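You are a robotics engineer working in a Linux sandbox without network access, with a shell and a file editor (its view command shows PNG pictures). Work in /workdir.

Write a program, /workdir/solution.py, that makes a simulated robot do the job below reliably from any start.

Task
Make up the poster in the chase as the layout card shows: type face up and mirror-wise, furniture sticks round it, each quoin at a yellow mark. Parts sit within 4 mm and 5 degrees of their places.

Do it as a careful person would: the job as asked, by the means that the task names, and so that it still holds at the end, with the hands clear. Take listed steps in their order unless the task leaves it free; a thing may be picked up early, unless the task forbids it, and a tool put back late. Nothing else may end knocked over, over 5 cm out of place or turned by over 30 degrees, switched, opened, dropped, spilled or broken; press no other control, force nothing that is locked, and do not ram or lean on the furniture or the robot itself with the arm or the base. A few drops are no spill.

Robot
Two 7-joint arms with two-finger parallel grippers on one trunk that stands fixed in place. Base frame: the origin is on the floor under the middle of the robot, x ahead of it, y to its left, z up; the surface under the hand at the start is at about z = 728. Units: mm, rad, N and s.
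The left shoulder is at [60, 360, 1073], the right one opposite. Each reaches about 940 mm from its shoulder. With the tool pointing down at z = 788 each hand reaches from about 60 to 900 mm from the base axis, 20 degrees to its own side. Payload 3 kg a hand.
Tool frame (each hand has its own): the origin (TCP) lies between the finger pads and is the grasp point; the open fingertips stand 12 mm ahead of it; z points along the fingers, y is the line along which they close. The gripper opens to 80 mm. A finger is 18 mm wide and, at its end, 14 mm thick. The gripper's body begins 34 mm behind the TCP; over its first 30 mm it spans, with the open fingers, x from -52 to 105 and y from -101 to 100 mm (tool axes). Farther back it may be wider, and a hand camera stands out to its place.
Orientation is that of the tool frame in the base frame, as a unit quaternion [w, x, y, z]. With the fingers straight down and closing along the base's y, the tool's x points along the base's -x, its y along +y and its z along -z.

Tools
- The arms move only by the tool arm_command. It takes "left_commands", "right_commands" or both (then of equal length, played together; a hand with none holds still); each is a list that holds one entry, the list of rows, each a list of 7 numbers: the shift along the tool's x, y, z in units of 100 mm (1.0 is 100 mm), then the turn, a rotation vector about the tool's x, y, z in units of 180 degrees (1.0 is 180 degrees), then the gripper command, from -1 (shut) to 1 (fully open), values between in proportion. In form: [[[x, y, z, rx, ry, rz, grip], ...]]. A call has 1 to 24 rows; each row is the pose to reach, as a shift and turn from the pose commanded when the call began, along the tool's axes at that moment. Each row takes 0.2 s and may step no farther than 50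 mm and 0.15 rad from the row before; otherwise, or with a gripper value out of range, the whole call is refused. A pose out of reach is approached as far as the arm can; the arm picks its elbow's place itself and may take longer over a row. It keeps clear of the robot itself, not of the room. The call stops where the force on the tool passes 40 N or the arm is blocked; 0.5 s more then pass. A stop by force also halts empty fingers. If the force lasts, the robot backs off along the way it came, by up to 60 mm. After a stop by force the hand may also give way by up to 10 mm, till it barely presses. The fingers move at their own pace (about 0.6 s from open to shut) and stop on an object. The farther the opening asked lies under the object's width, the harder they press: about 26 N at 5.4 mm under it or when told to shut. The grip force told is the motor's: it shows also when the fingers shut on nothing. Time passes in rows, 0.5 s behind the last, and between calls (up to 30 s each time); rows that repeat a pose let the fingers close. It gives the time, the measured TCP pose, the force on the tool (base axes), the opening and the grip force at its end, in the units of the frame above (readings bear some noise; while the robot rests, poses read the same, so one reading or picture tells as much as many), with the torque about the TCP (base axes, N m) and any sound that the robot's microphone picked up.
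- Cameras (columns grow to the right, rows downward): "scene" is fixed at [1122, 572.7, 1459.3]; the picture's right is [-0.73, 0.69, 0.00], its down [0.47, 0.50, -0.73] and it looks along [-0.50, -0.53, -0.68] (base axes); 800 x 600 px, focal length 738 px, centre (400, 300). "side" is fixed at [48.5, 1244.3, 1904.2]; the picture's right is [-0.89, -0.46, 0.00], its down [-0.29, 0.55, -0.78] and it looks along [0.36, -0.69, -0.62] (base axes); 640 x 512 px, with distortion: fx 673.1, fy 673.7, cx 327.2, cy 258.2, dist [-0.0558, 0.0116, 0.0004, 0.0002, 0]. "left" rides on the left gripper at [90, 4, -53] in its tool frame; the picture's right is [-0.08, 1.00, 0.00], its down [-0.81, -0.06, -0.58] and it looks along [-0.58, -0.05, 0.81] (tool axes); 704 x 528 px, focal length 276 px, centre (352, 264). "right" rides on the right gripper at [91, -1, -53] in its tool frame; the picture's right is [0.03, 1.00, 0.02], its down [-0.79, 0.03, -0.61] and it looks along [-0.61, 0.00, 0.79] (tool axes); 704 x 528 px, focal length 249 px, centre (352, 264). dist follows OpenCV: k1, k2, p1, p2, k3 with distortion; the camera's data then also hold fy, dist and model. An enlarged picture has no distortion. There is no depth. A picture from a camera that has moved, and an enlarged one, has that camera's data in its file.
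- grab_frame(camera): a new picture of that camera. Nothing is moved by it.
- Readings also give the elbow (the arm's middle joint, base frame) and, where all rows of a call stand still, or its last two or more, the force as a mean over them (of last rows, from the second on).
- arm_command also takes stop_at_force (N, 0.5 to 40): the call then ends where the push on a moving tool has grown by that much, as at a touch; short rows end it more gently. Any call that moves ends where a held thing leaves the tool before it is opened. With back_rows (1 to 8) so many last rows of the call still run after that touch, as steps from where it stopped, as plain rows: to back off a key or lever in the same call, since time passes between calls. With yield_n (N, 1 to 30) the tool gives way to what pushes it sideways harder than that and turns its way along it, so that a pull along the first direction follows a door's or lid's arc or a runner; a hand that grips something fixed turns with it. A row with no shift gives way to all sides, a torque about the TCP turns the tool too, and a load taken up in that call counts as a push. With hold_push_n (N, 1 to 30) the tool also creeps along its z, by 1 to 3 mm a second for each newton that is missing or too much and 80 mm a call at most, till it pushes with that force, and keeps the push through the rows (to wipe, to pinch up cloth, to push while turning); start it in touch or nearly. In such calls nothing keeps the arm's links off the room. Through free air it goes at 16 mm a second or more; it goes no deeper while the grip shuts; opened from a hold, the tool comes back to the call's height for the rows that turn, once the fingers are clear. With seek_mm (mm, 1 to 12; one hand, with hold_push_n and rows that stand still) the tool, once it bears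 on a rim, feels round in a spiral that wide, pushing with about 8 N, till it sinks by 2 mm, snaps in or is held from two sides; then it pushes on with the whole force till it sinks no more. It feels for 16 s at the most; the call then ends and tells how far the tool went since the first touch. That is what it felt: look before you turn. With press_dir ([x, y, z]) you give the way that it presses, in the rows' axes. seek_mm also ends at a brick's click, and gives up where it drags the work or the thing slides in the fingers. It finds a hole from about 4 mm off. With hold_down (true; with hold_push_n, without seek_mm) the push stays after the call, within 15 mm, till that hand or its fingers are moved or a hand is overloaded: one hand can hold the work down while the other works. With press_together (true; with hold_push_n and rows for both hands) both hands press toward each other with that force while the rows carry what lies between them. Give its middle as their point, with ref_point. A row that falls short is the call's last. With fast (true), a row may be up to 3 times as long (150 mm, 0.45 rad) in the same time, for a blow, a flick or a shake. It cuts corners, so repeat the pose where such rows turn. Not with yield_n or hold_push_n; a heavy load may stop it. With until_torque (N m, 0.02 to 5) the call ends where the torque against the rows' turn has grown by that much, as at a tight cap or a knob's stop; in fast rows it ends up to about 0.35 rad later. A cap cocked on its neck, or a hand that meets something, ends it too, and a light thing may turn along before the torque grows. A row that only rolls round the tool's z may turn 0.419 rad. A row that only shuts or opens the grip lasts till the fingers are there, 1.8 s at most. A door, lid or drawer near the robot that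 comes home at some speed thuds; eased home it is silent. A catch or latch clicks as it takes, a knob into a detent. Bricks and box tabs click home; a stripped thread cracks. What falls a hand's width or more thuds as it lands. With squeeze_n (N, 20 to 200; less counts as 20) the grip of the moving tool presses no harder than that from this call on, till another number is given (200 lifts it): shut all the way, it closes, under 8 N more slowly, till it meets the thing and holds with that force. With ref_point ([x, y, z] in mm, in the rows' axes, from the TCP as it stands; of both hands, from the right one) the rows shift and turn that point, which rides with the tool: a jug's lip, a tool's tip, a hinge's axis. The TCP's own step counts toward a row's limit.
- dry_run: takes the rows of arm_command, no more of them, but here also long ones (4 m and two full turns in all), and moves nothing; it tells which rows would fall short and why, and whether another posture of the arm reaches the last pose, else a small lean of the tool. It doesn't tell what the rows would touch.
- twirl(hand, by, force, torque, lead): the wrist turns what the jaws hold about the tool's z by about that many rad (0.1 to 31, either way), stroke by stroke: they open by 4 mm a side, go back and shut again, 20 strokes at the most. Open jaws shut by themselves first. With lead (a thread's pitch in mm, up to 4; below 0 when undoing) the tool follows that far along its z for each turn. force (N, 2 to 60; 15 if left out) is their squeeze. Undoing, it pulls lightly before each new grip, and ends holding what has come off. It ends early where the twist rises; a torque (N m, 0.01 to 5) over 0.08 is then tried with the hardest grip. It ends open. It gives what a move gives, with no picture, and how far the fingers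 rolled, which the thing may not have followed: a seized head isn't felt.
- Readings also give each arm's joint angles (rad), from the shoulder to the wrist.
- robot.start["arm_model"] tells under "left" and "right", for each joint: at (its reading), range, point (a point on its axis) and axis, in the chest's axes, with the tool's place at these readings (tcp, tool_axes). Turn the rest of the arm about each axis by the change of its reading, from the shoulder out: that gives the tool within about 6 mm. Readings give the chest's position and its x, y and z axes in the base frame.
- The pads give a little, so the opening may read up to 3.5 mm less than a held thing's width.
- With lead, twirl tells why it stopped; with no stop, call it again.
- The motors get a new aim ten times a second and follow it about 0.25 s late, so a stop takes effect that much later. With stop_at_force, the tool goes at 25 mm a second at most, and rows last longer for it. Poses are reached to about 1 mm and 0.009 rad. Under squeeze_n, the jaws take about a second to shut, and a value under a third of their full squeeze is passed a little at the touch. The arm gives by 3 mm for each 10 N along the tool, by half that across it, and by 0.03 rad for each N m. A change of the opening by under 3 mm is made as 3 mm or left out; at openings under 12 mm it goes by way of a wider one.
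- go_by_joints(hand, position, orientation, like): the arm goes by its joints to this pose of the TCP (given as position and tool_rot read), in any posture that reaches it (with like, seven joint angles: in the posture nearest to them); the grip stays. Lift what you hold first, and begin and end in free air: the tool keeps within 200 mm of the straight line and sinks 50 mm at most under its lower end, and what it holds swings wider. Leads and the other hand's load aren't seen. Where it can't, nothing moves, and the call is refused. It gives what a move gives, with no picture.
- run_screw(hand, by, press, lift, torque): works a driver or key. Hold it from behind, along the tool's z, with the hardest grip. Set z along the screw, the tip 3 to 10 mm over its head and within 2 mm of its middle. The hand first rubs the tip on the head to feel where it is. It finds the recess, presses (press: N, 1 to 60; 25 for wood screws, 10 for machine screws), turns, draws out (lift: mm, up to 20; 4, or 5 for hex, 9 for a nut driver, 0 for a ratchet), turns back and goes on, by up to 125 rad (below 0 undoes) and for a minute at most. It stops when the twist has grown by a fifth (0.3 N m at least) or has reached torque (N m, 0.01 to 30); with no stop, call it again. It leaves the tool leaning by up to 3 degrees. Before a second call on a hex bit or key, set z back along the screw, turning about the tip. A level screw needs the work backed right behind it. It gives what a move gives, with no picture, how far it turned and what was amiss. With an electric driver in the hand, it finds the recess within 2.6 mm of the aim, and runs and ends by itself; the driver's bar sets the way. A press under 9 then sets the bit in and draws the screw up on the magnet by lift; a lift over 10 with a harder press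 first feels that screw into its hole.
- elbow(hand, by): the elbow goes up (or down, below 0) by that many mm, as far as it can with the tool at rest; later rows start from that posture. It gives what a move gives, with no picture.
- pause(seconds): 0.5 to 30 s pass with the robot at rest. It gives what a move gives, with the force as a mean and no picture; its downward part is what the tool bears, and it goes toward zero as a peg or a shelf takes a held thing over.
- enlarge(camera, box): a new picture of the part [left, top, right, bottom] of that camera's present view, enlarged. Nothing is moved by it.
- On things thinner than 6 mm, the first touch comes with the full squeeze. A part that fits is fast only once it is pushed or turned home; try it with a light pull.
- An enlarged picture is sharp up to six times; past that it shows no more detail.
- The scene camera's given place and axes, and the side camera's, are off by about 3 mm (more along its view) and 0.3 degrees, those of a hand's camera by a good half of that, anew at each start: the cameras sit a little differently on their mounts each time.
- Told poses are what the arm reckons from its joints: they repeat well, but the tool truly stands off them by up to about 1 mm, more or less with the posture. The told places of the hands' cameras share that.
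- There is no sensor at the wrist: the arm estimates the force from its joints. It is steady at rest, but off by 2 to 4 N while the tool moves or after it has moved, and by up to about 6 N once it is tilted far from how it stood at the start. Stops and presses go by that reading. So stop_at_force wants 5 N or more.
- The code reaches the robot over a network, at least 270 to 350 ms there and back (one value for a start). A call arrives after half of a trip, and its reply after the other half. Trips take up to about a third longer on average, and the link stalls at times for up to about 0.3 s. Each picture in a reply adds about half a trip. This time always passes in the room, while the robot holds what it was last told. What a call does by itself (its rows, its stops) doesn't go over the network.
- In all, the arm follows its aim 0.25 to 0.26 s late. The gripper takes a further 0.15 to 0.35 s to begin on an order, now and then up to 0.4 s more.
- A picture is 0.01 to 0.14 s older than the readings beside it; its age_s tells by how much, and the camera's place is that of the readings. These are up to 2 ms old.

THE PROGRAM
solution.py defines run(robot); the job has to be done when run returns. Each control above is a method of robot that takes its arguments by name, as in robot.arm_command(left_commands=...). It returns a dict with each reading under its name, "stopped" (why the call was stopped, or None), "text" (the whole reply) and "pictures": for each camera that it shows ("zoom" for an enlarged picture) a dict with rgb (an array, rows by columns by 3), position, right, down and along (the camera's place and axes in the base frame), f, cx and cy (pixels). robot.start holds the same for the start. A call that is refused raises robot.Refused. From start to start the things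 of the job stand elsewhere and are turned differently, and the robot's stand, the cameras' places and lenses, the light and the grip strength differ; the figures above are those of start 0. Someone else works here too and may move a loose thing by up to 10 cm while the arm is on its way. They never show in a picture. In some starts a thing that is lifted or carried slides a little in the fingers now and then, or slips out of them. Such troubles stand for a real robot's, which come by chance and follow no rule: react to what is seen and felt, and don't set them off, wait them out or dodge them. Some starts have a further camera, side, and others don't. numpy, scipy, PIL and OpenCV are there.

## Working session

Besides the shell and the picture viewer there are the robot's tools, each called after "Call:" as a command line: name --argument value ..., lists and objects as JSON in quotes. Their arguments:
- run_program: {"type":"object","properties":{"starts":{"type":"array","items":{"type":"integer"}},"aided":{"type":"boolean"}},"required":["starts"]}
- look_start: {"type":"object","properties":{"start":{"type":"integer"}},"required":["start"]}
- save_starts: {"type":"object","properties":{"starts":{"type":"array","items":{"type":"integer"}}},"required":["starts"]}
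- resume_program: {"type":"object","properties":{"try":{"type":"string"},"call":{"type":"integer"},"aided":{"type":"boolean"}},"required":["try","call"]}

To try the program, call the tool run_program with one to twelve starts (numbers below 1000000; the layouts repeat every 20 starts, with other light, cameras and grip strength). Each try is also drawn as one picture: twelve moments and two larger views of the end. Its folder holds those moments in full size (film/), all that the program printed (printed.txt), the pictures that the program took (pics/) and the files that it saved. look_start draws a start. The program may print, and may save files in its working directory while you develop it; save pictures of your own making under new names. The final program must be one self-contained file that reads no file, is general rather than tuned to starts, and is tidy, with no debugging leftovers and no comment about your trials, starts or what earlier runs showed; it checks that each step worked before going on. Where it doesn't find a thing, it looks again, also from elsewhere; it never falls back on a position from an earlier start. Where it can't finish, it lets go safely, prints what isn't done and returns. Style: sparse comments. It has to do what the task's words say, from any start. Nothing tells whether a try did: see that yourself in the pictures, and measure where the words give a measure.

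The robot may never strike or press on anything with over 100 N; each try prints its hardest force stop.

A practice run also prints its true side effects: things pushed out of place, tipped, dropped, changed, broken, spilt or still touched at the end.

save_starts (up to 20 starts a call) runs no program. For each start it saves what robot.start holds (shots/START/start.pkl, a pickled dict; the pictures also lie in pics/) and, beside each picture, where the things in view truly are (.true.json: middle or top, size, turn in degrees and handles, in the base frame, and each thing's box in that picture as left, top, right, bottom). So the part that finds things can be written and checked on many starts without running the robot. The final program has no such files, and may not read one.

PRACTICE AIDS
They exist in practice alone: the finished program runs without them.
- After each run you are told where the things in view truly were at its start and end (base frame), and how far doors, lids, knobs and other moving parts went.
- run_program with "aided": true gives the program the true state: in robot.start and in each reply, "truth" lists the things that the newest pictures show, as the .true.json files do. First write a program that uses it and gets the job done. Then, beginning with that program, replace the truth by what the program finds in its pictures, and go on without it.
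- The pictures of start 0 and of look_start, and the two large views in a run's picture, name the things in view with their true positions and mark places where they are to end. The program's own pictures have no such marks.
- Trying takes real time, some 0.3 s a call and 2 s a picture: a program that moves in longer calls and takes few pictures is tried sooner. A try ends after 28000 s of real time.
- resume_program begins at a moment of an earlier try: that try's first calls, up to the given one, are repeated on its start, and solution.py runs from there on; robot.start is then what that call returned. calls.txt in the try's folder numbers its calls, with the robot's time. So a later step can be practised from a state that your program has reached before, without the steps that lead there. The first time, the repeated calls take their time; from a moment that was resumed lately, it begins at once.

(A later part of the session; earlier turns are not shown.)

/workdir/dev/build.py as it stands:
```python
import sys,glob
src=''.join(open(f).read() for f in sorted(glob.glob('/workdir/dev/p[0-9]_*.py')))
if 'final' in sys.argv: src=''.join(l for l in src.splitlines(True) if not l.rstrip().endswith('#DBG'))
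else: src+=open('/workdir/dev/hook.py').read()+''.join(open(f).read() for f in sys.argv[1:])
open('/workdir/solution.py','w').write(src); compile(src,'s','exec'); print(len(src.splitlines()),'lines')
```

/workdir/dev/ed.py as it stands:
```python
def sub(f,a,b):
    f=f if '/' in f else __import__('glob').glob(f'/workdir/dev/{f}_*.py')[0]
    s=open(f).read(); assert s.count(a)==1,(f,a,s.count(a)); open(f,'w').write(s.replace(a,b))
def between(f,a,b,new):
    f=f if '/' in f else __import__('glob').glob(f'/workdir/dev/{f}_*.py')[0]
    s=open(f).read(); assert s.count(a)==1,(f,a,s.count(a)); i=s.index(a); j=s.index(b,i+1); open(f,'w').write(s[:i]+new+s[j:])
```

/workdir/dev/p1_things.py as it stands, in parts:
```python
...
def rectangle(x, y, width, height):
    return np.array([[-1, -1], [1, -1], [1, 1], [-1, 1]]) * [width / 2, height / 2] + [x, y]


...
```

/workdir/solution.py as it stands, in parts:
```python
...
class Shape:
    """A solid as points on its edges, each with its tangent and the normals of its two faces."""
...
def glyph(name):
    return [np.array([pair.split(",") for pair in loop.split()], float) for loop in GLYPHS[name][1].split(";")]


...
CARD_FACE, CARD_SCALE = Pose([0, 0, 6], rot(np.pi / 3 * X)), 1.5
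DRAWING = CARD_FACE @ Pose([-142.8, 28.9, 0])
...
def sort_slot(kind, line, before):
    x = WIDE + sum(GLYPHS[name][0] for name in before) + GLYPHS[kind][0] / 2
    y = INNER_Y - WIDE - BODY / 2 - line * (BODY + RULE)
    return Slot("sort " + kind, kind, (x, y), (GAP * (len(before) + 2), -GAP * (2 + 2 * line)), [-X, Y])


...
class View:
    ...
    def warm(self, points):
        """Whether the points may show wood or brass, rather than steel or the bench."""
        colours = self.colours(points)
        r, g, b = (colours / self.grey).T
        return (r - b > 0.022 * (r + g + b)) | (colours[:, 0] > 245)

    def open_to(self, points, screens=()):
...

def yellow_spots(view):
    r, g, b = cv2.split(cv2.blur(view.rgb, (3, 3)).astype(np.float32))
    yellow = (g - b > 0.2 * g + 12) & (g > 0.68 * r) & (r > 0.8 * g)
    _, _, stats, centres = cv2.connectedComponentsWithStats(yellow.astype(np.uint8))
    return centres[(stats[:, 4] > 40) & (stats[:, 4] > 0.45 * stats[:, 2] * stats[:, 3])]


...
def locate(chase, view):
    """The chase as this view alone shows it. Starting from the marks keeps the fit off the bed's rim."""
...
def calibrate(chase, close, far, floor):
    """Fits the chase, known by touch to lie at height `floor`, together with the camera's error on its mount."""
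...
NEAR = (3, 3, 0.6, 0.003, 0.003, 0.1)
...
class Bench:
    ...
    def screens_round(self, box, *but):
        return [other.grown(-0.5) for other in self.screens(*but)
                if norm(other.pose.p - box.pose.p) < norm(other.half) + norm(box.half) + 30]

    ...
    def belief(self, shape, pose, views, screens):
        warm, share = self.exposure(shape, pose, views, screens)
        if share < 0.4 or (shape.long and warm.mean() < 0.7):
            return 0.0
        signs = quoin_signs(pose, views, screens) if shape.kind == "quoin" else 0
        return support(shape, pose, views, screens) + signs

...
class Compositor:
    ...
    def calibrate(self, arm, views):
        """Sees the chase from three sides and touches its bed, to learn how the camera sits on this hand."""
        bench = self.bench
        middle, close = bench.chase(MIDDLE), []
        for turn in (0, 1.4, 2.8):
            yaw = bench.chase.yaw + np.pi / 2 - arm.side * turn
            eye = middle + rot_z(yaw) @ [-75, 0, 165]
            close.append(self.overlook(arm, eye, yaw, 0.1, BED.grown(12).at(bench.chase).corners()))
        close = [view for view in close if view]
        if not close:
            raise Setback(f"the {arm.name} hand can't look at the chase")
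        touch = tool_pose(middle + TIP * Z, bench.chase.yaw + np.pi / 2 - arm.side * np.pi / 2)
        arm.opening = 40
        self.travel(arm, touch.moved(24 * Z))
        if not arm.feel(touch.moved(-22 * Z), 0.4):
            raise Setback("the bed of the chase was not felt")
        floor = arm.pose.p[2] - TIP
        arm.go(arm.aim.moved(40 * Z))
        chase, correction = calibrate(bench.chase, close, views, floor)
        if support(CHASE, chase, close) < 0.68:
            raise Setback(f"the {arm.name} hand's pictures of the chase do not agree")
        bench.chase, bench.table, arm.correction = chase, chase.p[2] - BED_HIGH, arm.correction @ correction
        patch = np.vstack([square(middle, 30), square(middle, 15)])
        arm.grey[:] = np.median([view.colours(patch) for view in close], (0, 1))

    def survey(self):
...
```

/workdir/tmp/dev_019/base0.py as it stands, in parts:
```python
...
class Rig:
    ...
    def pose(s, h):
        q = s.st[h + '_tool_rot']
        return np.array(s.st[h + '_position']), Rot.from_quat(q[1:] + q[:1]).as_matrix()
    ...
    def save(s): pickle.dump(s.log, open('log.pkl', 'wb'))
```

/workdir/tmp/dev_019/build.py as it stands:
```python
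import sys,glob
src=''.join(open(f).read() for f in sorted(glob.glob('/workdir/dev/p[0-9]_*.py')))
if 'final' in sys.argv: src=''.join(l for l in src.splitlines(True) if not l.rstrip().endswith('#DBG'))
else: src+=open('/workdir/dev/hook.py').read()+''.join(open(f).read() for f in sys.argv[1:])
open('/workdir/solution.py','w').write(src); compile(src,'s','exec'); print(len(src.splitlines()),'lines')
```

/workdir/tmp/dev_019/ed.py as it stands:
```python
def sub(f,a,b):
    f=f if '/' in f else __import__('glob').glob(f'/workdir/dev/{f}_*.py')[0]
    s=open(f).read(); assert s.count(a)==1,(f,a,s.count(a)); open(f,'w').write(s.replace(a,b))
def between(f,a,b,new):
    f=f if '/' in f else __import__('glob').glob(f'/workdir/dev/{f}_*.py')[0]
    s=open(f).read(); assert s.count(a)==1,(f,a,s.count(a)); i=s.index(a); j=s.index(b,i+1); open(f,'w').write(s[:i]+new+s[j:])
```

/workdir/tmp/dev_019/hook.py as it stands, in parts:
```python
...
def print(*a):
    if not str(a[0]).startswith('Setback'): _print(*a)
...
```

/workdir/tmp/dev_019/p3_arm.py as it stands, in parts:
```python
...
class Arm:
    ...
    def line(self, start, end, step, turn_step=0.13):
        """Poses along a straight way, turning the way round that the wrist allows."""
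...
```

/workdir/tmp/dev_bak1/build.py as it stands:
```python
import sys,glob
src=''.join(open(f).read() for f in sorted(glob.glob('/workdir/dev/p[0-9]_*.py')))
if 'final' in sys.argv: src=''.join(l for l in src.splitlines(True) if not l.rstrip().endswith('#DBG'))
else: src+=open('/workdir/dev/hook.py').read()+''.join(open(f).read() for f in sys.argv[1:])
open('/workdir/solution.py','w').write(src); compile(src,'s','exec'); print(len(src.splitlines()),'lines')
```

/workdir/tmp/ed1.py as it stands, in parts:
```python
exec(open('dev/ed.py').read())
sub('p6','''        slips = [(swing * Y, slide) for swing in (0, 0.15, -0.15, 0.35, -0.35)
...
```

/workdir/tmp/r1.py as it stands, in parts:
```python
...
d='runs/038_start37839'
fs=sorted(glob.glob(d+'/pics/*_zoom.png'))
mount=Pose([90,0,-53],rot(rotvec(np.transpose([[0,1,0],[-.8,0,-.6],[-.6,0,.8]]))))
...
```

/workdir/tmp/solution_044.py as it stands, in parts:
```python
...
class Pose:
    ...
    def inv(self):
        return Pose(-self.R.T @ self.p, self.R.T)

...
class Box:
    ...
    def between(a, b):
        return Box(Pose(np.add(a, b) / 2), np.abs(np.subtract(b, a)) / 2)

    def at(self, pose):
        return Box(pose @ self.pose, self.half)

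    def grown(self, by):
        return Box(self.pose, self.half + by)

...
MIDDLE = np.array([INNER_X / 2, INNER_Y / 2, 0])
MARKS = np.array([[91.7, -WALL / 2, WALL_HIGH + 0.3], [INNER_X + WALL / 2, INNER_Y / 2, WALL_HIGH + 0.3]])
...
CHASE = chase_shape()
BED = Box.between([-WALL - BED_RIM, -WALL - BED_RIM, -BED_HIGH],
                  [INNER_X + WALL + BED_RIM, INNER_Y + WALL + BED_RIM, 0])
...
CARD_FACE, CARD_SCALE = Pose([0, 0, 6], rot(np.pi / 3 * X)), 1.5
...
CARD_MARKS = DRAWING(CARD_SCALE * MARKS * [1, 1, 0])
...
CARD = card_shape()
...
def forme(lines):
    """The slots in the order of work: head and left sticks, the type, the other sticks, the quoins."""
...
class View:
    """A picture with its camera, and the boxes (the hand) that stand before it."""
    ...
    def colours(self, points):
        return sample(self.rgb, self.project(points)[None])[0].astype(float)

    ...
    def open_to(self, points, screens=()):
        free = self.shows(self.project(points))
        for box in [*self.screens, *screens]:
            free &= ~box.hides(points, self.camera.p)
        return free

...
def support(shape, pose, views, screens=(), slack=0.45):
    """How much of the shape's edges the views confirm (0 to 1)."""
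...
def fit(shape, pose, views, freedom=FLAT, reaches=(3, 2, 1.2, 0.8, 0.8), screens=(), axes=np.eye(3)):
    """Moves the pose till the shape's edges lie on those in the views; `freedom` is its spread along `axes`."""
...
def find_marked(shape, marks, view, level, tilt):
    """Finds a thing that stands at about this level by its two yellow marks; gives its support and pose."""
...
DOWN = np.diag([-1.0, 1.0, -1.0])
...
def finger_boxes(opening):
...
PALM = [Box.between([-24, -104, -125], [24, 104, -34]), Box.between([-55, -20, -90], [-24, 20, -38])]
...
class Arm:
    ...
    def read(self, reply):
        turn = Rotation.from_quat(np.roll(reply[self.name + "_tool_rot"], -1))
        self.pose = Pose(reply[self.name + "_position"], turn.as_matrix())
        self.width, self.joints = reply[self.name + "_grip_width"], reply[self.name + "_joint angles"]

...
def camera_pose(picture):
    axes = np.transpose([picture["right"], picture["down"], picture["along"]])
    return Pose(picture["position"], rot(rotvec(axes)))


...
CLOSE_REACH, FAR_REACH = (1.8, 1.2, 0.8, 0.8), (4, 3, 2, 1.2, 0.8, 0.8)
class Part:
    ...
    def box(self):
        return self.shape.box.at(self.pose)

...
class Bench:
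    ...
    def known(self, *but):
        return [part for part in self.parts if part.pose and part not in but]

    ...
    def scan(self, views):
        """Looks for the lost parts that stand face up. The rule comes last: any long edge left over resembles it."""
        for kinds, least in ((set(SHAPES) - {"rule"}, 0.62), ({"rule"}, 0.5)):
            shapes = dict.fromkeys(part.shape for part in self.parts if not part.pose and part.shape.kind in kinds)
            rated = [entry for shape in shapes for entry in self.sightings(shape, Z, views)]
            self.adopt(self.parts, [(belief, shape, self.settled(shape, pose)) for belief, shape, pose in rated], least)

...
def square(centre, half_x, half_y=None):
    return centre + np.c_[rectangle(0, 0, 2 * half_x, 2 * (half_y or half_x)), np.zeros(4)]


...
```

```bash
cd /workdir && cat tmp/mock.py | head -120; head -80 runs/044_start40040/calls.txt | tr '\n' ';'
```

```text
# idealised run of the job code: no vision, exact motion
exec(open('dev/ds.py').read())
LINES=[]
def LOG(*a,level=1):
    if level<=1: LINES.append(' '.join(str(x) for x in a))
_p=print
def print(*a): LINES.append(' '.join(str(x) for x in a))
ST=pickle.load(open('shots/0/start.pkl','rb'))
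class R:
    start=ST
    class Refused(Exception): pass
JOB=[None]; STAT={}
def play(s,poses,**k):
    b=JOB[0].bench
    for q in poses[::2]+poses[-1:]:
        st,ro,be=s.posture(q)
        if st>716 or abs(ro)>2.85 or be<.3: LINES.append(f'LIMIT {s.name} {st:.0f} {ro:.2f} {be:.2f} {q.p.round()}')
        if q.p[0]>560: STAT['card']=min(STAT.get('card',99),clearance([x.at(q) for x in HAND+finger_boxes(s.opening)],[CARD.screens[0].at(b.card)]))
    s.pose=s.aim=poses[-1]; s.width=s.span if s.load else s.opening
Arm.play=play; Arm.look=lambda s,p:1
def clasp(s,w): s.span=s.width=w; s.opening=w-6; return True
Arm.clasp=clasp; Arm.wound_up=lambda s:False
Bench.refresh=lambda *a:None; Bench.refit_chase=lambda *a:True; Bench.align=lambda *a:True
Compositor.refit_hold=lambda *a:None
def hunt(s,p): p.pose=p.leads[0]; s.tries[s.hunt,p]=0
Compositor.hunt=hunt
def survey(s):
    b=s.bench
    for a in s.arms: s.park(a)
    for a in s.arms:
        n=len(s.sweep(a))
        if n<4: LINES.append(f'SWEEP {a.name} {n}')
    for arm in s.arms:
        middle=b.chase(MIDDLE); n=[]
        for turn in (0,1.4,2.8):
            yaw=b.chase.yaw+np.pi/2-arm.side*turn
            n.append(s.overlook(arm,middle+rot_z(yaw)@[-75,0,165],yaw,.1,None))
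        if not all(n): LINES.append(f'CALIB {arm.name} {n}')
        s.travel(arm,tool_pose(middle+TIP*Z,b.chase.yaw+np.pi/2-arm.side*np.pi/2))
    s.slots=forme([['T','N','I','R','P'],['star','E','L','A','S']])
    corners=np.vstack([box.corners() for box in [BED.at(b.chase)]+[p.box for p in b.known()]])
    b.ground=cv2.convexHull(corners[:,:2].astype(np.float32))
Compositor.survey=survey
B=pickle.load(open('tmp/b_all.pkl','rb'))
def bench(s,rng,moves=0):
    d=B[s]
    if not d['card']: d['card']=(np.array([836,153,d['table']]),rot_z(-np.pi/2))
    b=restore(d)[0]
    for p in b.parts:
        while not p.pose:
            q=resting(b,p.shape,Z,(rng.uniform(420,700),rng.uniform(-300,400)),rng.uniform(0,6.3))
            if clearance([p.shape.box.at(q)],b.standing())>25 and not b.in_chase(q): p.pose=q
    for _ in range(moves):
        p=b.parts[rng.integers(17)]
        for _ in range(30):
            q=p.pose.moved(rot_z(rng.uniform(0,6.3))@X*rng.uniform(30,100),Z*rng.normal(0,.3))
            if clearance([p.shape.box.at(q)],b.standing(p)+[BED.grown([0,0,20]).at(b.chase)])>6 and 360<q.p[0]<860: p.pose=q; break
    return b
def go(b):
    LINES.clear(); STAT.clear(); job=JOB[0]=Compositor(R); job.bench=b; job.work(); return job
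if __name__=='__main__':
    moves=int(sys.argv[1])
    for s in eval(sys.argv[2]):
        t0=time.time(); go(bench(s%20,np.random.default_rng(s),moves))
        L=[l for l in LINES if not l.startswith(('CHORE inspect','open','The forme','SETBACK','CHORE lay_a'))]
        L=[l for i,l in enumerate(L) if not (l.startswith('LIMIT') and i and L[i-1].startswith('LIMIT'))]
        _p(s,'%.0fs'%(time.time()-t0),'card %.1f'%STAT['card'],' | '.join(l.strip()[:60] for l in (L if len(L)<9 else L[:6]+['...']+L[-1:])))
1 2.8 s arm_command;2 6.1 s arm_command;3 8.5 s arm_command;4 8.9 s enlarge;5 11.6 s arm_command;6 11.9 s enlarge;7 15.0 s arm_command;8 15.3 s enlarge;9 18.0 s arm_command;10 18.3 s enlarge;11 21.8 s arm_command;12 24.3 s arm_command;13 24.6 s enlarge;14 27.3 s arm_command;15 27.7 s enlarge;16 30.7 s arm_command;17 31.1 s enlarge;18 33.7 s arm_command;19 34.0 s enlarge;20 37.7 s arm_command;21 38.0 s enlarge;22 38.6 s enlarge;23 41.8 s arm_command;24 42.1 s enlarge;25 46.2 s arm_command;26 46.5 s enlarge;27 50.6 s arm_command;28 50.9 s enlarge;29 55.2 s arm_command;30 60.8 s arm_command;31 66.5 s arm_command;32 71.4 s arm_command;33 72.7 s arm_command;34 78.0 s arm_command;35 81.8 s arm_command;36 82.1 s enlarge;37 86.2 s arm_command;38 86.5 s enlarge;39 90.6 s arm_command;40 90.9 s enlarge;41 95.3 s arm_command;42 101.0 s arm_command;43 106.7 s arm_command;44 111.5 s arm_command;45 112.8 s arm_command;46 147.8 s arm_command;47 148.2 s enlarge;48 150.9 s arm_command;49 151.3 s enlarge;50 154.4 s arm_command;51 154.7 s enlarge;52 157.4 s arm_command;53 157.7 s enlarge;54 165.8 s arm_command;55 168.9 s arm_command;56 169.2 s enlarge;57 171.8 s arm_command;58 172.2 s enlarge;59 175.2 s arm_command;60 175.6 s enlarge;61 178.3 s arm_command;62 178.6 s enlarge;63 184.3 s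 arm_command;64 186.9 s arm_command;65 187.3 s enlarge;66 190.0 s arm_command;67 190.3 s enlarge;68 193.4 s arm_command;69 193.7 s enlarge;70 196.4 s arm_command;71 196.8 s enlarge;72 205.1 s arm_command;73 207.8 s arm_command;74 208.2 s enlarge;75 210.8 s arm_command;76 211.1 s enlarge;77 214.3 s arm_command;78 214.6 s enlarge;79 217.3 s arm_command;80 217.6 s enlarge;
```

```bash
cd /workdir && cat > tmp/col1.py <<'EOF'
import sys,glob,json,pickle,os
exec(open('tmp/solution_044.py').read())
from PIL import Image
cv2.setNumThreads(1)
S=forme([['T','N','I','R','P'],['star','E','L','A','S']])
runs={}
for d in sorted(glob.glob('runs/0*')):
    n=int(d[5:8])
    if n>=14 and n not in (20,22,23,24,25,31,32,39,40,41,42) and len(glob.glob(d+'/pics/*_zoom.png'))>50: runs.setdefault(d.split('start')[1],d)
runs=sorted(runs.values())[::-1]
k=int(sys.argv[1]); out={}
G=np.array(list(itertools.product((-0.4,-0.2,0,0.2,0.4),repeat=2)))
def top(box): return box.pose(np.c_[G,np.full(25,.5)]*2*box.half)
for d in runs[k::2]:
  try:
    mounts={}
    for a in ('left','right'):
        cam=camera_pose(json.load(open(f'{d}/pics/000_{a}.json')))
        mounts[a]=Pose([90,0,-53],DOWN.T@cam.R)
    fs=sorted(glob.glob(d+'/pics/*_zoom.png'))
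    def load(i):
        f=fs[i]; j=json.load(open(f[:-4]+'.json')); rgb=np.array(Image.open(f).convert('RGB')); cam=camera_pose(j)
        a=min(mounts,key=lambda a:abs((cam@mounts[a].inv()).R[2,1]))
        sure=abs(abs((cam@mounts['left'].inv()).R[2,1])-abs((cam@mounts['right'].inv()).R[2,1]))>.015
        if i<16: a='left' if i<4 or i>12 else 'right'; sure=True
        tool=cam@mounts[a].inv()
        v=View(rgb,cam,j['f'],[j['cx']-.5,j['cy']-.5],[b.grown(5).at(tool) for b in finger_boxes(80)+finger_boxes(45)+finger_boxes(12)+PALM]); v.arm=a; v.sure=sure; v.tool=tool
        return v
    first=[load(i) for i in range(16)]
    sc,ch=max((find_marked(CHASE,MARKS,v,734,.002) for v in first[10:13]),key=lambda p:p[0])
    if sc<.6: print(d,'no chase'); continue
    b=Bench(); b.chase=ch; b.table=ch.p[2]-6
    View.warm=lambda s,p:np.ones(len(p),bool)
    b.parts=[Part(x) for x in ('wide','wide','narrow','narrow','rule')]
    b.scan(first[4:8])
    csc,card=find_marked(CARD,CARD_MARKS,first[8],b.table,.01)
    rows=[]
    for i in range(min(len(fs),150)):
        v=first[i] if i<16 else load(i)
        def put(name,pts,scr=()):
            c=v.colours(pts)[v.open_to(pts,scr)]
            if len(c)>=min(10,len(pts)): rows.append((i,v.arm,v.sure,name,c.astype(np.uint8)))
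        cands=[(p.shape,p.pose,'') for p in b.known()]+[(s.shape,ch@s.place,'_in') for s in S if s.shape.long and i>=len(fs)-3]
        for sh,p,tag in cands:
            if v.open_to(top(sh.box.at(p))).mean()>.5:
                q=fit(sh,p,[v],(3,3,1,.003,.003,.1),FAR_REACH)
                if support(sh,q,[v])>(.6 if tag else .72): put(sh.kind+tag,top(sh.box.at(q)),[s.shape.box.at(ch@s.place) for s in S if tag and not s.shape.long])
        if i<16 and i not in(8,9) or i>=len(fs)-3:
            c=fit(CHASE,ch,[v],(3,3,2,.003,.003,.02),FAR_REACH)
            if support(CHASE,c,[v])>.5:
                for w in CHASE.blocks: put('wall',top(w.grown(-1).at(c))+Z)
                walls=[w.at(c) for w in CHASE.blocks]
                for a,e in (([-21,-10,-1],[-15,150,0]),([207,-10,-1],[213,150,0]),([0,-21,-1],[190,-15,0]),([0,157,-1],[190,163,0])): put('rim',top(Box.between(a,e).at(c)),walls)
                for a,e in (([-35,-10,-7],[-27,150,-6]),([219,-10,-7],[227,150,-6]),([0,-35,-7],[190,-27,-6]),([0,169,-7],[190,177,-6])): put('table',top(Box.between(a,e).at(c)),walls+[BED.at(c)])
                if i<16:
                    for y in (25,55,85,115): put('bed',top(Box.between([15,y-6,-1],[175,y+6,0]).at(c)),walls)
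                if 10<=i<16: put('patch',np.vstack([square(c(MIDDLE),30),square(c(MIDDLE),15)]))
        if i==9 and csc>.55: put('paper',card(CARD_FACE([[x,y,0] for x in (-195,-180,180,195) for y in range(30,260,40)])))
    out[d]=rows; print(d,len(rows),len(b.known()),flush=True)
    pickle.dump(out,open(f'tmp/col{k}.pkl','wb'))
  except Exception as e: print(d,'ERR',repr(e))
EOF
export OMP_NUM_THREADS=1 OPENBLAS_NUM_THREADS=1; (timeout 560 python3 tmp/col1.py 0 > tmp/col0.txt & timeout 560 python3 tmp/col1.py 1 > tmp/col1.txt; wait); wc -l tmp/col?.txt; grep -v " 5$" tmp/col?.txt
```

```text
  63 tmp/col0.txt
  62 tmp/col1.txt
 125 total
tmp/col0.txt:runs/044_start49949 160 4
tmp/col0.txt:runs/044_start45545 137 4
tmp/col0.txt:runs/038_start503307 127 4
tmp/col0.txt:runs/030_start26610 152 4
tmp/col0.txt:runs/030_start217 142 4
tmp/col0.txt:runs/017_start21 162 3
tmp/col1.txt:runs/044_start40040 165 4
tmp/col1.txt:runs/037_start6121 152 4
tmp/col1.txt:runs/030_start48801 168 4
tmp/col1.txt:runs/030_start1213 152 4
tmp/col1.txt:runs/028_start108 163 4
tmp/col1.txt:runs/021_start65 158 4
```

```bash
cd /workdir && cat > tmp/col2.py <<'EOF'
import pickle,numpy as np
D={}
for k in (0,1): D.update(pickle.load(open(f'tmp/col{k}.pkl','rb')))
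def get(d,arm,*names): return [(i,c.astype(float)) for i,a,s,n,c in D[d] if a==arm and s and n in names]
def w(c,ref):
    r,g,b=(c/ref).T; return (r-b)/(r+g+b+1e-9)
if __name__=='__main__':
    T=[]
    for d in sorted(D):
        a='right'
        if not get(d,a,'patch') or not get(d,a,'narrow'): continue
        ref=np.median(np.vstack([c for _,c in get(d,a,'patch')]),0)
        q=lambda *n:np.array([np.percentile(np.where(c[:,0]>245,.1,w(c,ref)),30) for _,c in get(d,a,*n)] or [np.nan])
        T.append((q('narrow').min(),np.median(q('narrow')),np.median(q('wall')),np.median(q('rim')),np.median(q('table')),np.median(q('paper')),d,ref))
    for t in sorted(T,key=lambda t:t[0])[:25]+sorted(T,key=lambda t:t[0])[-4:]: print('narrow min %.3f med %.3f | wall %.3f rim %.3f table %.3f paper %.3f %s %s'%t)
EOF
python3 tmp/col2.py
```

```text
narrow min -0.003 med 0.035 | wall -0.063 rim -0.043 table -0.053 paper -0.038 runs/044_start40040 [103.5  96.   85.5]
narrow min 0.010 med 0.026 | wall -0.053 rim -0.023 table -0.037 paper 0.100 runs/021_start63 [134.5 127.  124.5]
narrow min 0.017 med 0.026 | wall -0.050 rim -0.031 table -0.042 paper -0.025 runs/044_start47747 [114.  97. 100.]
narrow min 0.018 med 0.050 | wall -0.041 rim -0.026 table -0.027 paper -0.017 runs/017_start30 [132.5 118.  108.5]
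narrow min 0.021 med 0.034 | wall -0.046 rim -0.022 table -0.028 paper -0.014 runs/028_start102 [118.  113.5 100. ]
narrow min 0.026 med 0.080 | wall -0.054 rim -0.031 table -0.040 paper -0.020 runs/037_start21131 [99.  88.5 84. ]
narrow min 0.027 med 0.063 | wall -0.045 rim -0.025 table -0.044 paper -0.024 runs/038_start705503 [117.  101.5  92.5]
narrow min 0.027 med 0.053 | wall -0.040 rim -0.029 table -0.022 paper -0.015 runs/038_start35537 [103.   90.5  81.5]
narrow min 0.029 med 0.048 | wall -0.043 rim -0.021 table -0.027 paper -0.019 runs/038_start32234 [101.   98.   99.5]
narrow min 0.031 med 0.061 | wall -0.048 rim -0.024 table -0.039 paper -0.018 runs/027_start99 [92.  89.5 87.5]
narrow min 0.031 med 0.038 | wall -0.047 rim -0.020 table -0.020 paper -0.019 runs/016_start23 [116. 108. 103.]
narrow min 0.031 med 0.044 | wall -0.027 rim -0.008 table 0.001 paper 0.100 runs/017_start20 [156. 140. 131.]
narrow min 0.034 med 0.065 | wall -0.053 rim -0.017 table -0.032 paper -0.007 runs/027_start92 [131.5 123.5 121.5]
narrow min 0.034 med 0.050 | wall -0.051 rim -0.018 table -0.022 paper -0.004 runs/030_start59914 [123.  111.5 117. ]
narrow min 0.034 med 0.070 | wall -0.037 rim -0.020 table -0.022 paper -0.015 runs/014_start2 [127.5 113.  100.5]
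narrow min 0.034 med 0.070 | wall -0.046 rim -0.020 table -0.037 paper -0.007 runs/044_start41141 [149.  131.  132.5]
narrow min 0.035 med 0.100 | wall -0.047 rim -0.017 table -0.044 paper -0.005 runs/038_start34436 [120.5 113.5 100.5]
narrow min 0.036 med 0.052 | wall -0.049 rim -0.019 table -0.037 paper -0.003 runs/029_start114 [99.5 94.  99. ]
narrow min 0.036 med 0.055 | wall -0.047 rim -0.028 table -0.033 paper -0.007 runs/030_start217 [91.  86.5 77.5]
narrow min 0.036 med 0.061 | wall -0.046 rim -0.039 table -0.038 paper -0.014 runs/017_start26 [120. 118. 112.]
narrow min 0.037 med 0.047 | wall -0.043 rim -0.020 table -0.016 paper -0.012 runs/044_start45545 [104.   99.5  92.5]
narrow min 0.038 med 0.075 | wall -0.057 rim -0.029 table -0.052 paper -0.018 runs/021_start68 [117.5 104.  106.5]
narrow min 0.038 med 0.059 | wall -0.030 rim -0.005 table -0.009 paper 0.008 runs/026_start75 [135.  125.5 126. ]
narrow min 0.038 med 0.069 | wall -0.050 rim -0.022 table -0.016 paper -0.006 runs/037_start7222 [103.   93.5  86.5]
narrow min 0.038 med 0.082 | wall -0.046 rim -0.016 table -0.033 paper -0.004 runs/015_start16 [136.  118.5 124.5]
narrow min 0.100 med 0.100 | wall -0.045 rim -0.013 table -0.044 paper 0.003 runs/030_start15502 [111.  106.5 107. ]
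narrow min 0.100 med 0.105 | wall -0.037 rim -0.008 table -0.026 paper 0.005 runs/030_start48801 [126.5 119.5 128.5]
narrow min 0.100 med 0.100 | wall -0.046 rim -0.010 table -0.018 paper 0.006 runs/038_start36638 [157.5 154.  145.5]
narrow min 0.100 med 0.100 | wall -0.037 rim -0.010 table -0.032 paper 0.100 runs/044_start50050 [114.5 104.5 111.5]
```

```bash
cd /workdir && cat > tmp/col3.py <<'EOF'
__name__='x'
exec(open('tmp/col2.py').read())
from PIL import Image, ImageDraw
cols={'narrow':(255,0,0),'narrow_in':(255,120,120),'wide':(255,160,0),'rule':(200,200,0),'wall':(0,0,255),'rim':(0,200,255),'table':(0,170,0),'bed':(120,120,120)}
def refs(d,a):
    m=lambda n:np.median(np.vstack([c for i,c in get(d,a,n) if 10<=i<16]),0)
    bed=np.vstack([c for i,c in get(d,a,'bed') if 10<=i<16]); bed=bed[bed.max(1)<245]
    return {'patch':m('patch'),'wall':m('wall'),'rim':m('rim'),'table':m('table'),'brightbed':bed[bed.sum(1)>np.percentile(bed.sum(1),75)].mean(0),'wall+table':np.sqrt(m('wall')*m('table'))}
W=560; M=Image.new('RGB',(3*W,2*W),'white'); dr=ImageDraw.Draw(M)
for n in ('bed','wall','rim','table','wide','rule','narrow_in','narrow'):
  for d in D:
    for a in ('left','right'):
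        if not get(d,a,'patch'): continue
        for k,(rn,ref) in enumerate(refs(d,a).items()):
            ox,oy=k%3*W,k//3*W; dr.text((ox+5,oy+5),rn,fill=0)
            for _,c in get(d,a,n):
                c=c[c[:,0]<=245]
                if len(c)<8: continue
                r,g,b=((c+1)/ref).T; s=r+g+b
                x,y=np.median((r-b)/s),np.median((r+b-2*g)/s)
                if -.1<x<.2 and abs(y)<.15:
                    px,py=ox+(x+.1)/.3*W,oy+W/2-y/.3*W; dr.ellipse([px-1,py-1,px+1,py+1],fill=cols[n])
for k in range(6):
    ox,oy=k%3*W,k//3*W; dr.rectangle([ox,oy,ox+W,oy+W],outline=0)
    for x in (0,.05): dr.line([ox+(x+.1)/.3*W,oy,ox+(x+.1)/.3*W,oy+W],fill=(0,0,0))
    dr.line([ox,oy+W/2,ox+W,oy+W/2],fill=(0,0,0))
M.save('tmp/col.png')
EOF
python3 tmp/col3.py
```

```text
(no output)
```

View /workdir/tmp/col.png

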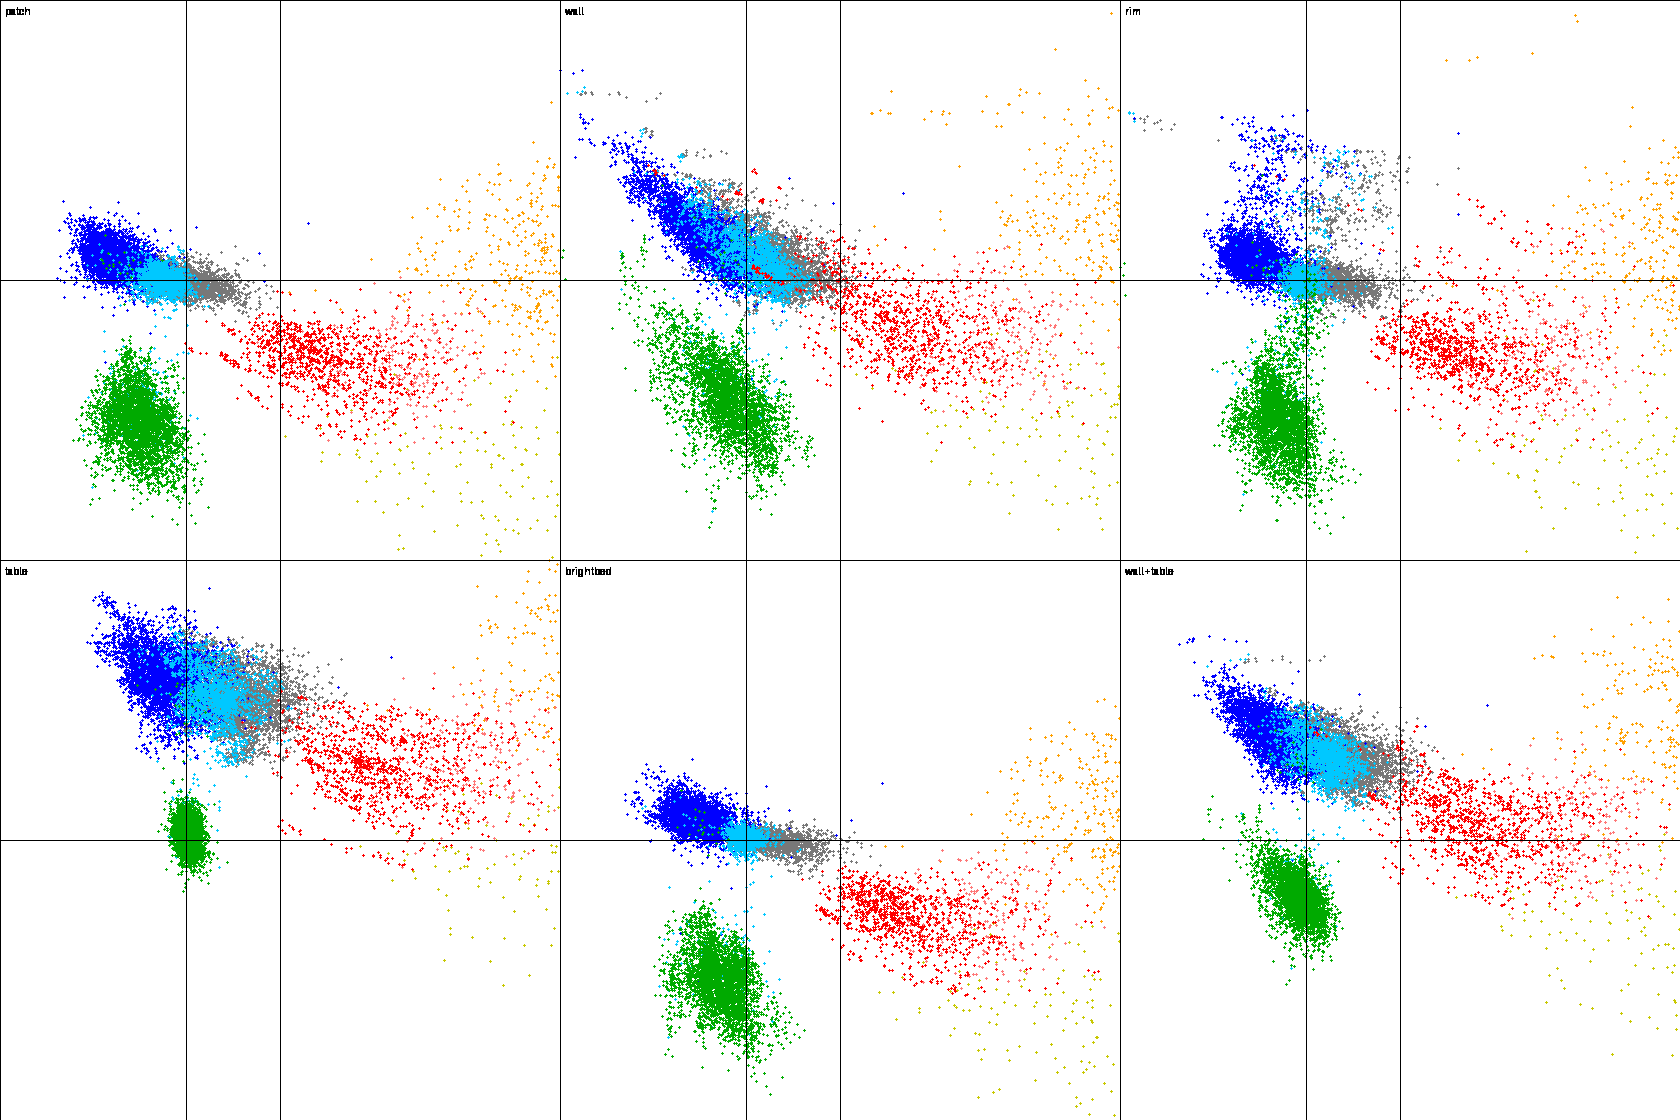

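```bash
cd /workdir && cat > tmp/col4.py <<'EOF'
__name__='x'
exec(open('tmp/col2.py').read())
from PIL import Image, ImageDraw
cols={'narrow':(255,0,0),'narrow_in':(255,120,120),'wide':(255,160,0),'rule':(200,200,0),'wall':(0,0,255),'rim':(0,200,255),'table':(0,170,0),'bed':(120,120,120)}
def ref(d,a):
    bed=np.vstack([c for i,c in get(d,a,'bed') if 10<=i<16]); bed=bed[bed.max(1)<245]
    g=bed[bed.sum(1)>np.percentile(bed.sum(1),75)].mean(0); return g/g.mean()
P=[]
for d in D:
    for a in ('left','right'):
        if not get(d,a,'patch'): continue
        g=ref(d,a); old=np.median(np.vstack([c for _,c in get(d,a,'patch')]),0)
        for n in cols:
            for i,c in get(d,a,n): P.append((n,d,i,c,c/g,c/old))
W=800; M=Image.new('RGB',(2*W,W),'white'); dr=ImageDraw.Draw(M)
for n in ('bed','wall','rim','table','wide','rule','narrow_in','narrow'):
    for m,d,i,c,e,o in P:
        if m!=n: continue
        e=e[c[:,0]<=245]
        if len(e)<8: continue
        r,g,b=e.T
        for k,x in enumerate((r-b,(r+g)/2-b)):
            px,py=k*W+(np.percentile(x,30)+30)*8,W-np.median(e.mean(1))*3
            if px<(k+1)*W: dr.ellipse([px-1,py-1,px+1,py+1],fill=cols[n])
for k in (0,1):
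    for x in (0,10,20,30): dr.line([k*W+(x+30)*8,0,k*W+(x+30)*8,W],fill=0)
for y in (50,100,150,200,250): dr.line([0,W-3*y,2*W,W-3*y],fill=0)
M.save('tmp/col.png')
tests={'old':lambda c,e,o:(o[:,0]-o[:,2])/(.022*o.sum(1))}
for t in (12,14,16): tests[f'abs{t}']=lambda c,e,o,t=t:(e[:,0]-e[:,2])/t
tests['mix']=lambda c,e,o:(e[:,0]-e[:,2])/(9+.01*e.sum(1))
for name,f in tests.items():
    R={}
    for n,d,i,c,e,o in P: R.setdefault(n,[]).append((np.percentile(np.where(c[:,0]>245,5,f(c,e,o)),30),(c[:,0]>245).mean(),d[9:],i))
    print(name,'| false+',' '.join('%s %.2f%%'%(n,100*np.mean([x[0]>1 for x in R[n] if x[1]<.3])) for n in ('wall','rim','table','bed')))
    for n in ('narrow','narrow_in','wide','rule'): print('    ',n,' '.join('%.2f(%s#%d)'%(x[0],x[2][5:],x[3]) for x in sorted(R[n])[:6]))
EOF
python3 tmp/col4.py
```

```text
old | false+ wall 0.07% rim 0.00% table 0.00% bed 0.05%
     narrow -0.12(40040#40) 0.02(40040#121) 0.03(40040#135) 0.05(40040#142) 0.08(40040#114) 0.09(40040#107)
     narrow_in 1.57(30#78) 1.65(63#84) 2.15(705503#99) 2.28(63#86) 2.41(11626#76) 2.43(102#86)
     wide 2.24(63#10) 2.65(63#13) 3.24(47747#70) 4.29(705503#10) 4.48(47747#8) 4.74(100#8)
     rule 1.61(63#29) 2.42(9424#8) 2.66(47747#70) 2.70(40040#21) 2.74(40040#29) 2.83(41#4)
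abs12 | false+ wall 0.05% rim 0.00% table 0.00% bed 0.00%
     narrow 1.54(22#58) 1.57(63#8) 1.69(47747#15) 1.74(40040#40) 1.76(20#5) 1.77(40040#107)
     narrow_in 2.67(30#78) 2.79(5020#67) 2.96(63#84) 3.14(705503#99) 3.21(63#86) 3.25(114#77)
     wide 3.28(63#13) 3.34(63#10) 4.06(3306#13) 4.35(47747#70) 4.71(51151#16) 4.79(47747#8)
     rule 2.41(35#25) 2.54(4405#37) 2.84(41#4) 2.88(9424#8) 2.93(63#29) 2.99(14929#16)
abs14 | false+ wall 0.05% rim 0.00% table 0.00% bed 0.00%
     narrow 1.32(22#58) 1.34(63#8) 1.44(47747#15) 1.50(40040#40) 1.51(20#5) 1.52(40040#107)
     narrow_in 2.29(30#78) 2.39(5020#67) 2.54(63#84) 2.69(705503#99) 2.75(63#86) 2.79(114#77)
     wide 2.81(63#13) 2.86(63#10) 3.48(3306#13) 3.73(47747#70) 4.04(51151#16) 4.11(47747#8)
     rule 2.06(35#25) 2.18(4405#37) 2.43(41#4) 2.46(9424#8) 2.51(63#29) 2.56(14929#16)
abs16 | false+ wall 0.05% rim 0.00% table 0.00% bed 0.00%
     narrow 1.16(22#58) 1.18(63#8) 1.26(47747#15) 1.31(40040#40) 1.32(20#5) 1.33(40040#107)
     narrow_in 2.00(30#78) 2.09(5020#67) 2.22(63#84) 2.36(705503#99) 2.41(63#86) 2.44(114#77)
     wide 2.46(63#13) 2.50(63#10) 3.04(3306#13) 3.26(47747#70) 3.53(51151#16) 3.60(47747#8)
     rule 1.81(35#25) 1.91(4405#37) 2.13(41#4) 2.16(9424#8) 2.20(63#29) 2.24(14929#16)
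mix | false+ wall 0.05% rim 0.00% table 0.00% bed 0.00%
     narrow 1.16(22#58) 1.21(63#8) 1.40(40040#40) 1.42(47747#15) 1.42(20#5) 1.46(47#79)
     narrow_in 2.10(30#78) 2.30(63#84) 2.33(5020#67) 2.56(11626#76) 2.62(705503#99) 2.64(63#86)
     wide 2.70(63#10) 2.73(63#13) 3.57(47747#70) 3.95(3306#13) 4.17(47747#8) 4.21(705503#10)
     rule 2.25(63#29) 2.37(9424#8) 2.40(41#4) 2.51(35#25) 2.67(6121#4) 2.85(4405#37)/workdir/tmp/col4.py:29: RuntimeWarning: invalid value encountered in divide
  tests={'old':lambda c,e,o:(o[:,0]-o[:,2])/(.022*o.sum(1))}
```

View /workdir/tmp/col.png

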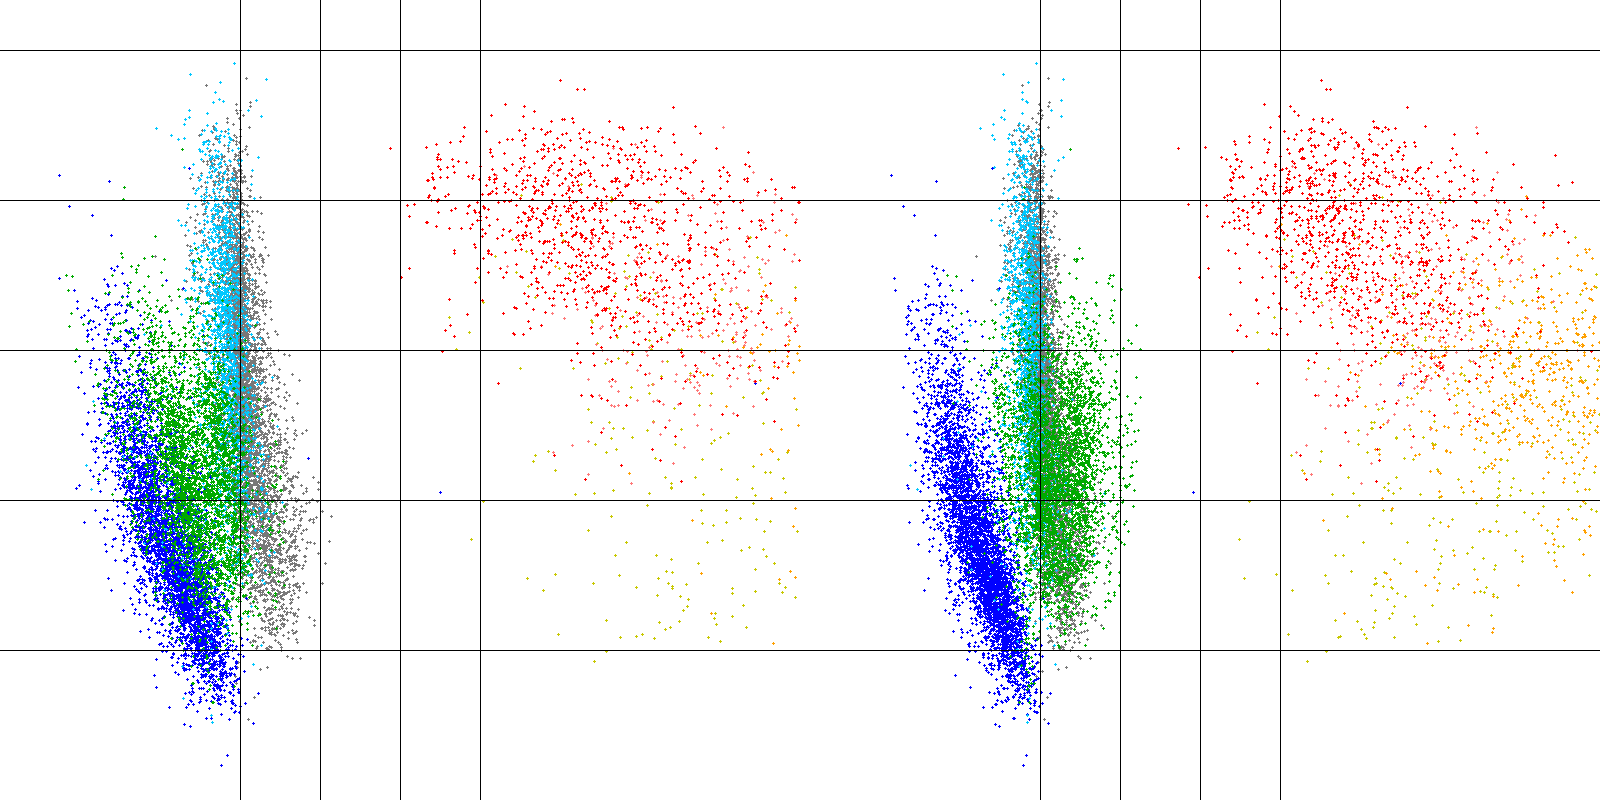

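```bash
cd /workdir && python3 - <<'EOF'
exec(open('dev/ed.py').read())
sub('p2','''        colours = self.colours(points)
        r, g, b = (colours / self.grey).T
        return (r - b > 0.022 * (r + g + b)) | (colours[:, 0] > 245)
''','''        colours = self.colours(points)
        red, _, blue = (colours / self.grey).T
        return (red - blue > 11) | (colours[:, 0] > 245)
''')
sub('p2','''def yellow_spots(view):''','''def colour_cast(chase, views):
    """How the camera shows grey, judged by the brighter parts of the bed: the rest mirrors the room."""
    bed = chase(list(itertools.product(range(30, 170, 12), range(25, 120, 12), [0])))
    colours = np.vstack([view.colours(bed)[view.open_to(bed)] for view in views])
    colours = colours[colours.max(1) < 245]
    bright = colours[colours.sum(1) >= np.percentile(colours.sum(1), 75)]
    return np.median(bright / bright.mean(1, keepdims=True), 0)


def yellow_spots(view):''')
sub('p6','''        patch = np.vstack([square(middle, 30), square(middle, 15)])
        arm.grey[:] = np.median([view.colours(patch) for view in close], (0, 1))
''','''        arm.grey[:] = colour_cast(chase, close)
''')
EOF
python3 dev/build.py final; grep -n "patch" dev/p*.py
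cat > tmp/aud1.py <<'EOF'
import sys,glob,json,pickle,os
exec(open('solution.py').read())
from PIL import Image
cv2.setNumThreads(1)
LN=[['T','N','I','R','P'],['star','E','L','A','S']]; S=forme(LN)
D={}
for k in (0,1): D.update(pickle.load(open(f'tmp/col{k}.pkl','rb')))
k=int(sys.argv[1]); out={}
for d in sorted(D)[::-1][k::2]:
  try:
    mounts={a:Pose([90,0,-53],DOWN.T@camera_pose(json.load(open(f'{d}/pics/000_{a}.json'))).R) for a in ('left','right')}
    fs=sorted(glob.glob(d+'/pics/*_zoom.png')); grey={a:np.ones(3) for a in mounts}
    def load(i):
        f=fs[i]; j=json.load(open(f[:-4]+'.json')); rgb=np.array(Image.open(f).convert('RGB')); cam=camera_pose(j)
        a='left' if i<4 or i>12 else 'right'; tool=cam@mounts[a].inv()
        return View(rgb,cam,j['f'],[j['cx']-.5,j['cy']-.5],[b.grown(4).at(tool) for b in finger_boxes(80)+PALM],grey[a])
    V=[load(i) for i in range(16)]; r={}
    found=sorted((find_marked(CHASE,MARKS,v,734,.002) for v in V[:8]),key=lambda p:-p[0])
    r['chase1'],r['chase2']=found[0][0],found[1][0]; ch=found[0][1]
    r['card'],card=find_marked(CARD,CARD_MARKS,V[8],ch.p[2]-6,.01)
    if r['card']<.55: print(d,'old card',flush=True); continue
    card=fit(CARD,card,[V[9]],(2,2,2,.005,.005,.01)); sc=[]
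    for n,line in enumerate(LN):
        for j,name in enumerate(line):
            drawn=Shape(name,np.ones(3),[],[(Pose(),CARD_SCALE*p) for p in glyph(name)])
            pose=card@DRAWING@Pose(CARD_SCALE*sort_slot(name,n,line[:j]).place.p*[1,1,0])
            sc.append(support(drawn,fit(drawn,pose,[V[9]],(3,3,3,.002,.002,.002),(4,3,2,1)),[V[9]],slack=.7))
    r['read']=min(sc)
    for a,close,far in (('right',V[10:13],V[4:8]),('left',V[13:16],V[:4])):
        z=np.mean([locate(ch,v).p[2] for v in V[10:16]]) if a=='right' else ch.p[2]
        ch,_=calibrate(ch,close,far,z); r['cal_'+a]=support(CHASE,ch,close); grey[a][:]=colour_cast(ch,close)
    r['grey']=grey
    r['yellow']=[(i,v.colours(ch(MARKS))[v.open_to(ch(MARKS))]) for i,v in enumerate(V) if i in (2,6,10,13)]+[(8,V[8].colours(card(CARD_MARKS)))]
    b=Bench(); b.chase,b.card,b.table=ch,card,ch.p[2]-6
    b.scan(V[:4]); b.scan(V[4:8]); r['lost']=[p.shape.kind for p in b.parts if not p.pose]
    r['belief']=[(p.shape.kind,max(b.belief(p.shape,fit(p.shape,p.pose,vs,NEAR),vs,b.screens_round(p.box,p)) for vs in (V[:4],V[4:8]))) for p in b.known()]
    r['poses']=[(p.shape.kind,p.pose.p,p.pose.R) for p in b.known()]
    out[d]=r; print(d,r['lost'],flush=True); pickle.dump(out,open(f'tmp/aud{k}.pkl','wb'))
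  except Exception as e: print(d,'ERR',repr(e),flush=True)
EOF
export OMP_NUM_THREADS=1 OPENBLAS_NUM_THREADS=1; nohup python3 tmp/aud1.py 0 > tmp/aud0.txt 2>&1 &
export OMP_NUM_THREADS=1 OPENBLAS_NUM_THREADS=1; nohup python3 tmp/aud1.py 1 > tmp/aud1.txt 2>&1 &
sleep 2; grep -v "arm_command$\|enlarge$" runs/044_start51151/calls.txt runs/044_start47747/calls.txt runs/044_start46646/calls.txt; cat runs/044_start51151/printed.txt; for s in 51151 46646 48848 45545; do ls runs/044_start$s/pics/*_zoom.png | sed 's/.*pics.//;s/_zoom.png//' | tr '\n' ' '; echo; done
```

```text
1791 lines
runs/044_start47747/calls.txt:230 636.2 s go_by_joints
Setback: stopped in row 5 (left hand): the held thing left the tool; the commanded pose is now the measured one
Setback: stopped in row 4 (left hand): the held thing left the tool; the commanded pose is now the measured one
The forme is made up.
005 008 010 013 017 019 022 024 027 028 030 033 035 048 051 053 065 075 084 087 095 105 108 116 126 129 137 147 150 158 168 170 178 188 190 199 209 212 220 229 233 241 251 254 263 273 276 285 294 296 304 313 316 325 327 329 332 334 336 338 345 355 358 367 376 378 385 394 397 404 412 416 425 427 430 432 434 436 438 446 454 456 458 460 
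005 008 010 013 017 019 022 024 027 028 030 033 035 048 051 053 066 075 084 087 095 105 109 112 115 117 119 122 124 126 134 144 148 157 167 169 178 187 190 197 207 209 218 228 231 240 242 244 247 249 251 253 255 257 261 263 265 267 269 277 286 288 296 305 308 310 313 315 318 320 323 325 327 329 332 334 336 338 341 343 345 347 355 359 369 376 380 388 393 398 403 412 416 423 432 434 441 451 454 461 471 473 480 489 492 500 508 512 519 524 532 536 543 550 552 554 556 
005 008 010 013 017 019 022 024 027 028 030 033 035 047 050 052 066 075 084 086 095 105 109 117 127 129 137 147 149 159 162 164 166 168 171 173 183 185 187 190 192 194 196 204 212 214 222 229 231 239 249 251 258 268 272 280 289 292 299 308 312 319 329 331 338 348 352 359 369 373 381 390 392 403 405 407 409 412 414 416 418 420 422 430 437 439 446 453 456 463 472 476 484 493 496 503 512 514 522 529 535 542 549 551 553 555 
005 008 010 013 017 019 022 024 027 028 030 033 035 048 051 053 066 075 084 086 095 105 109 117 127 129 140 142 144 147 149 151 155 163 170 172 175 177 179 181 189 196 200 207 217 220 229 239 241 249 258 260 268 277 279 283 285 287 289 296 306 309 312 315 317 319 321 323 325 334 343 348 357 359 361 363 366 368 371 378 388 391 399 409 413 421 431 436 444 453 457 464 474 476 483 491 495 504 506 508 510 512 514 517 525 532 534 541 547 552 559 561 563 565 
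```

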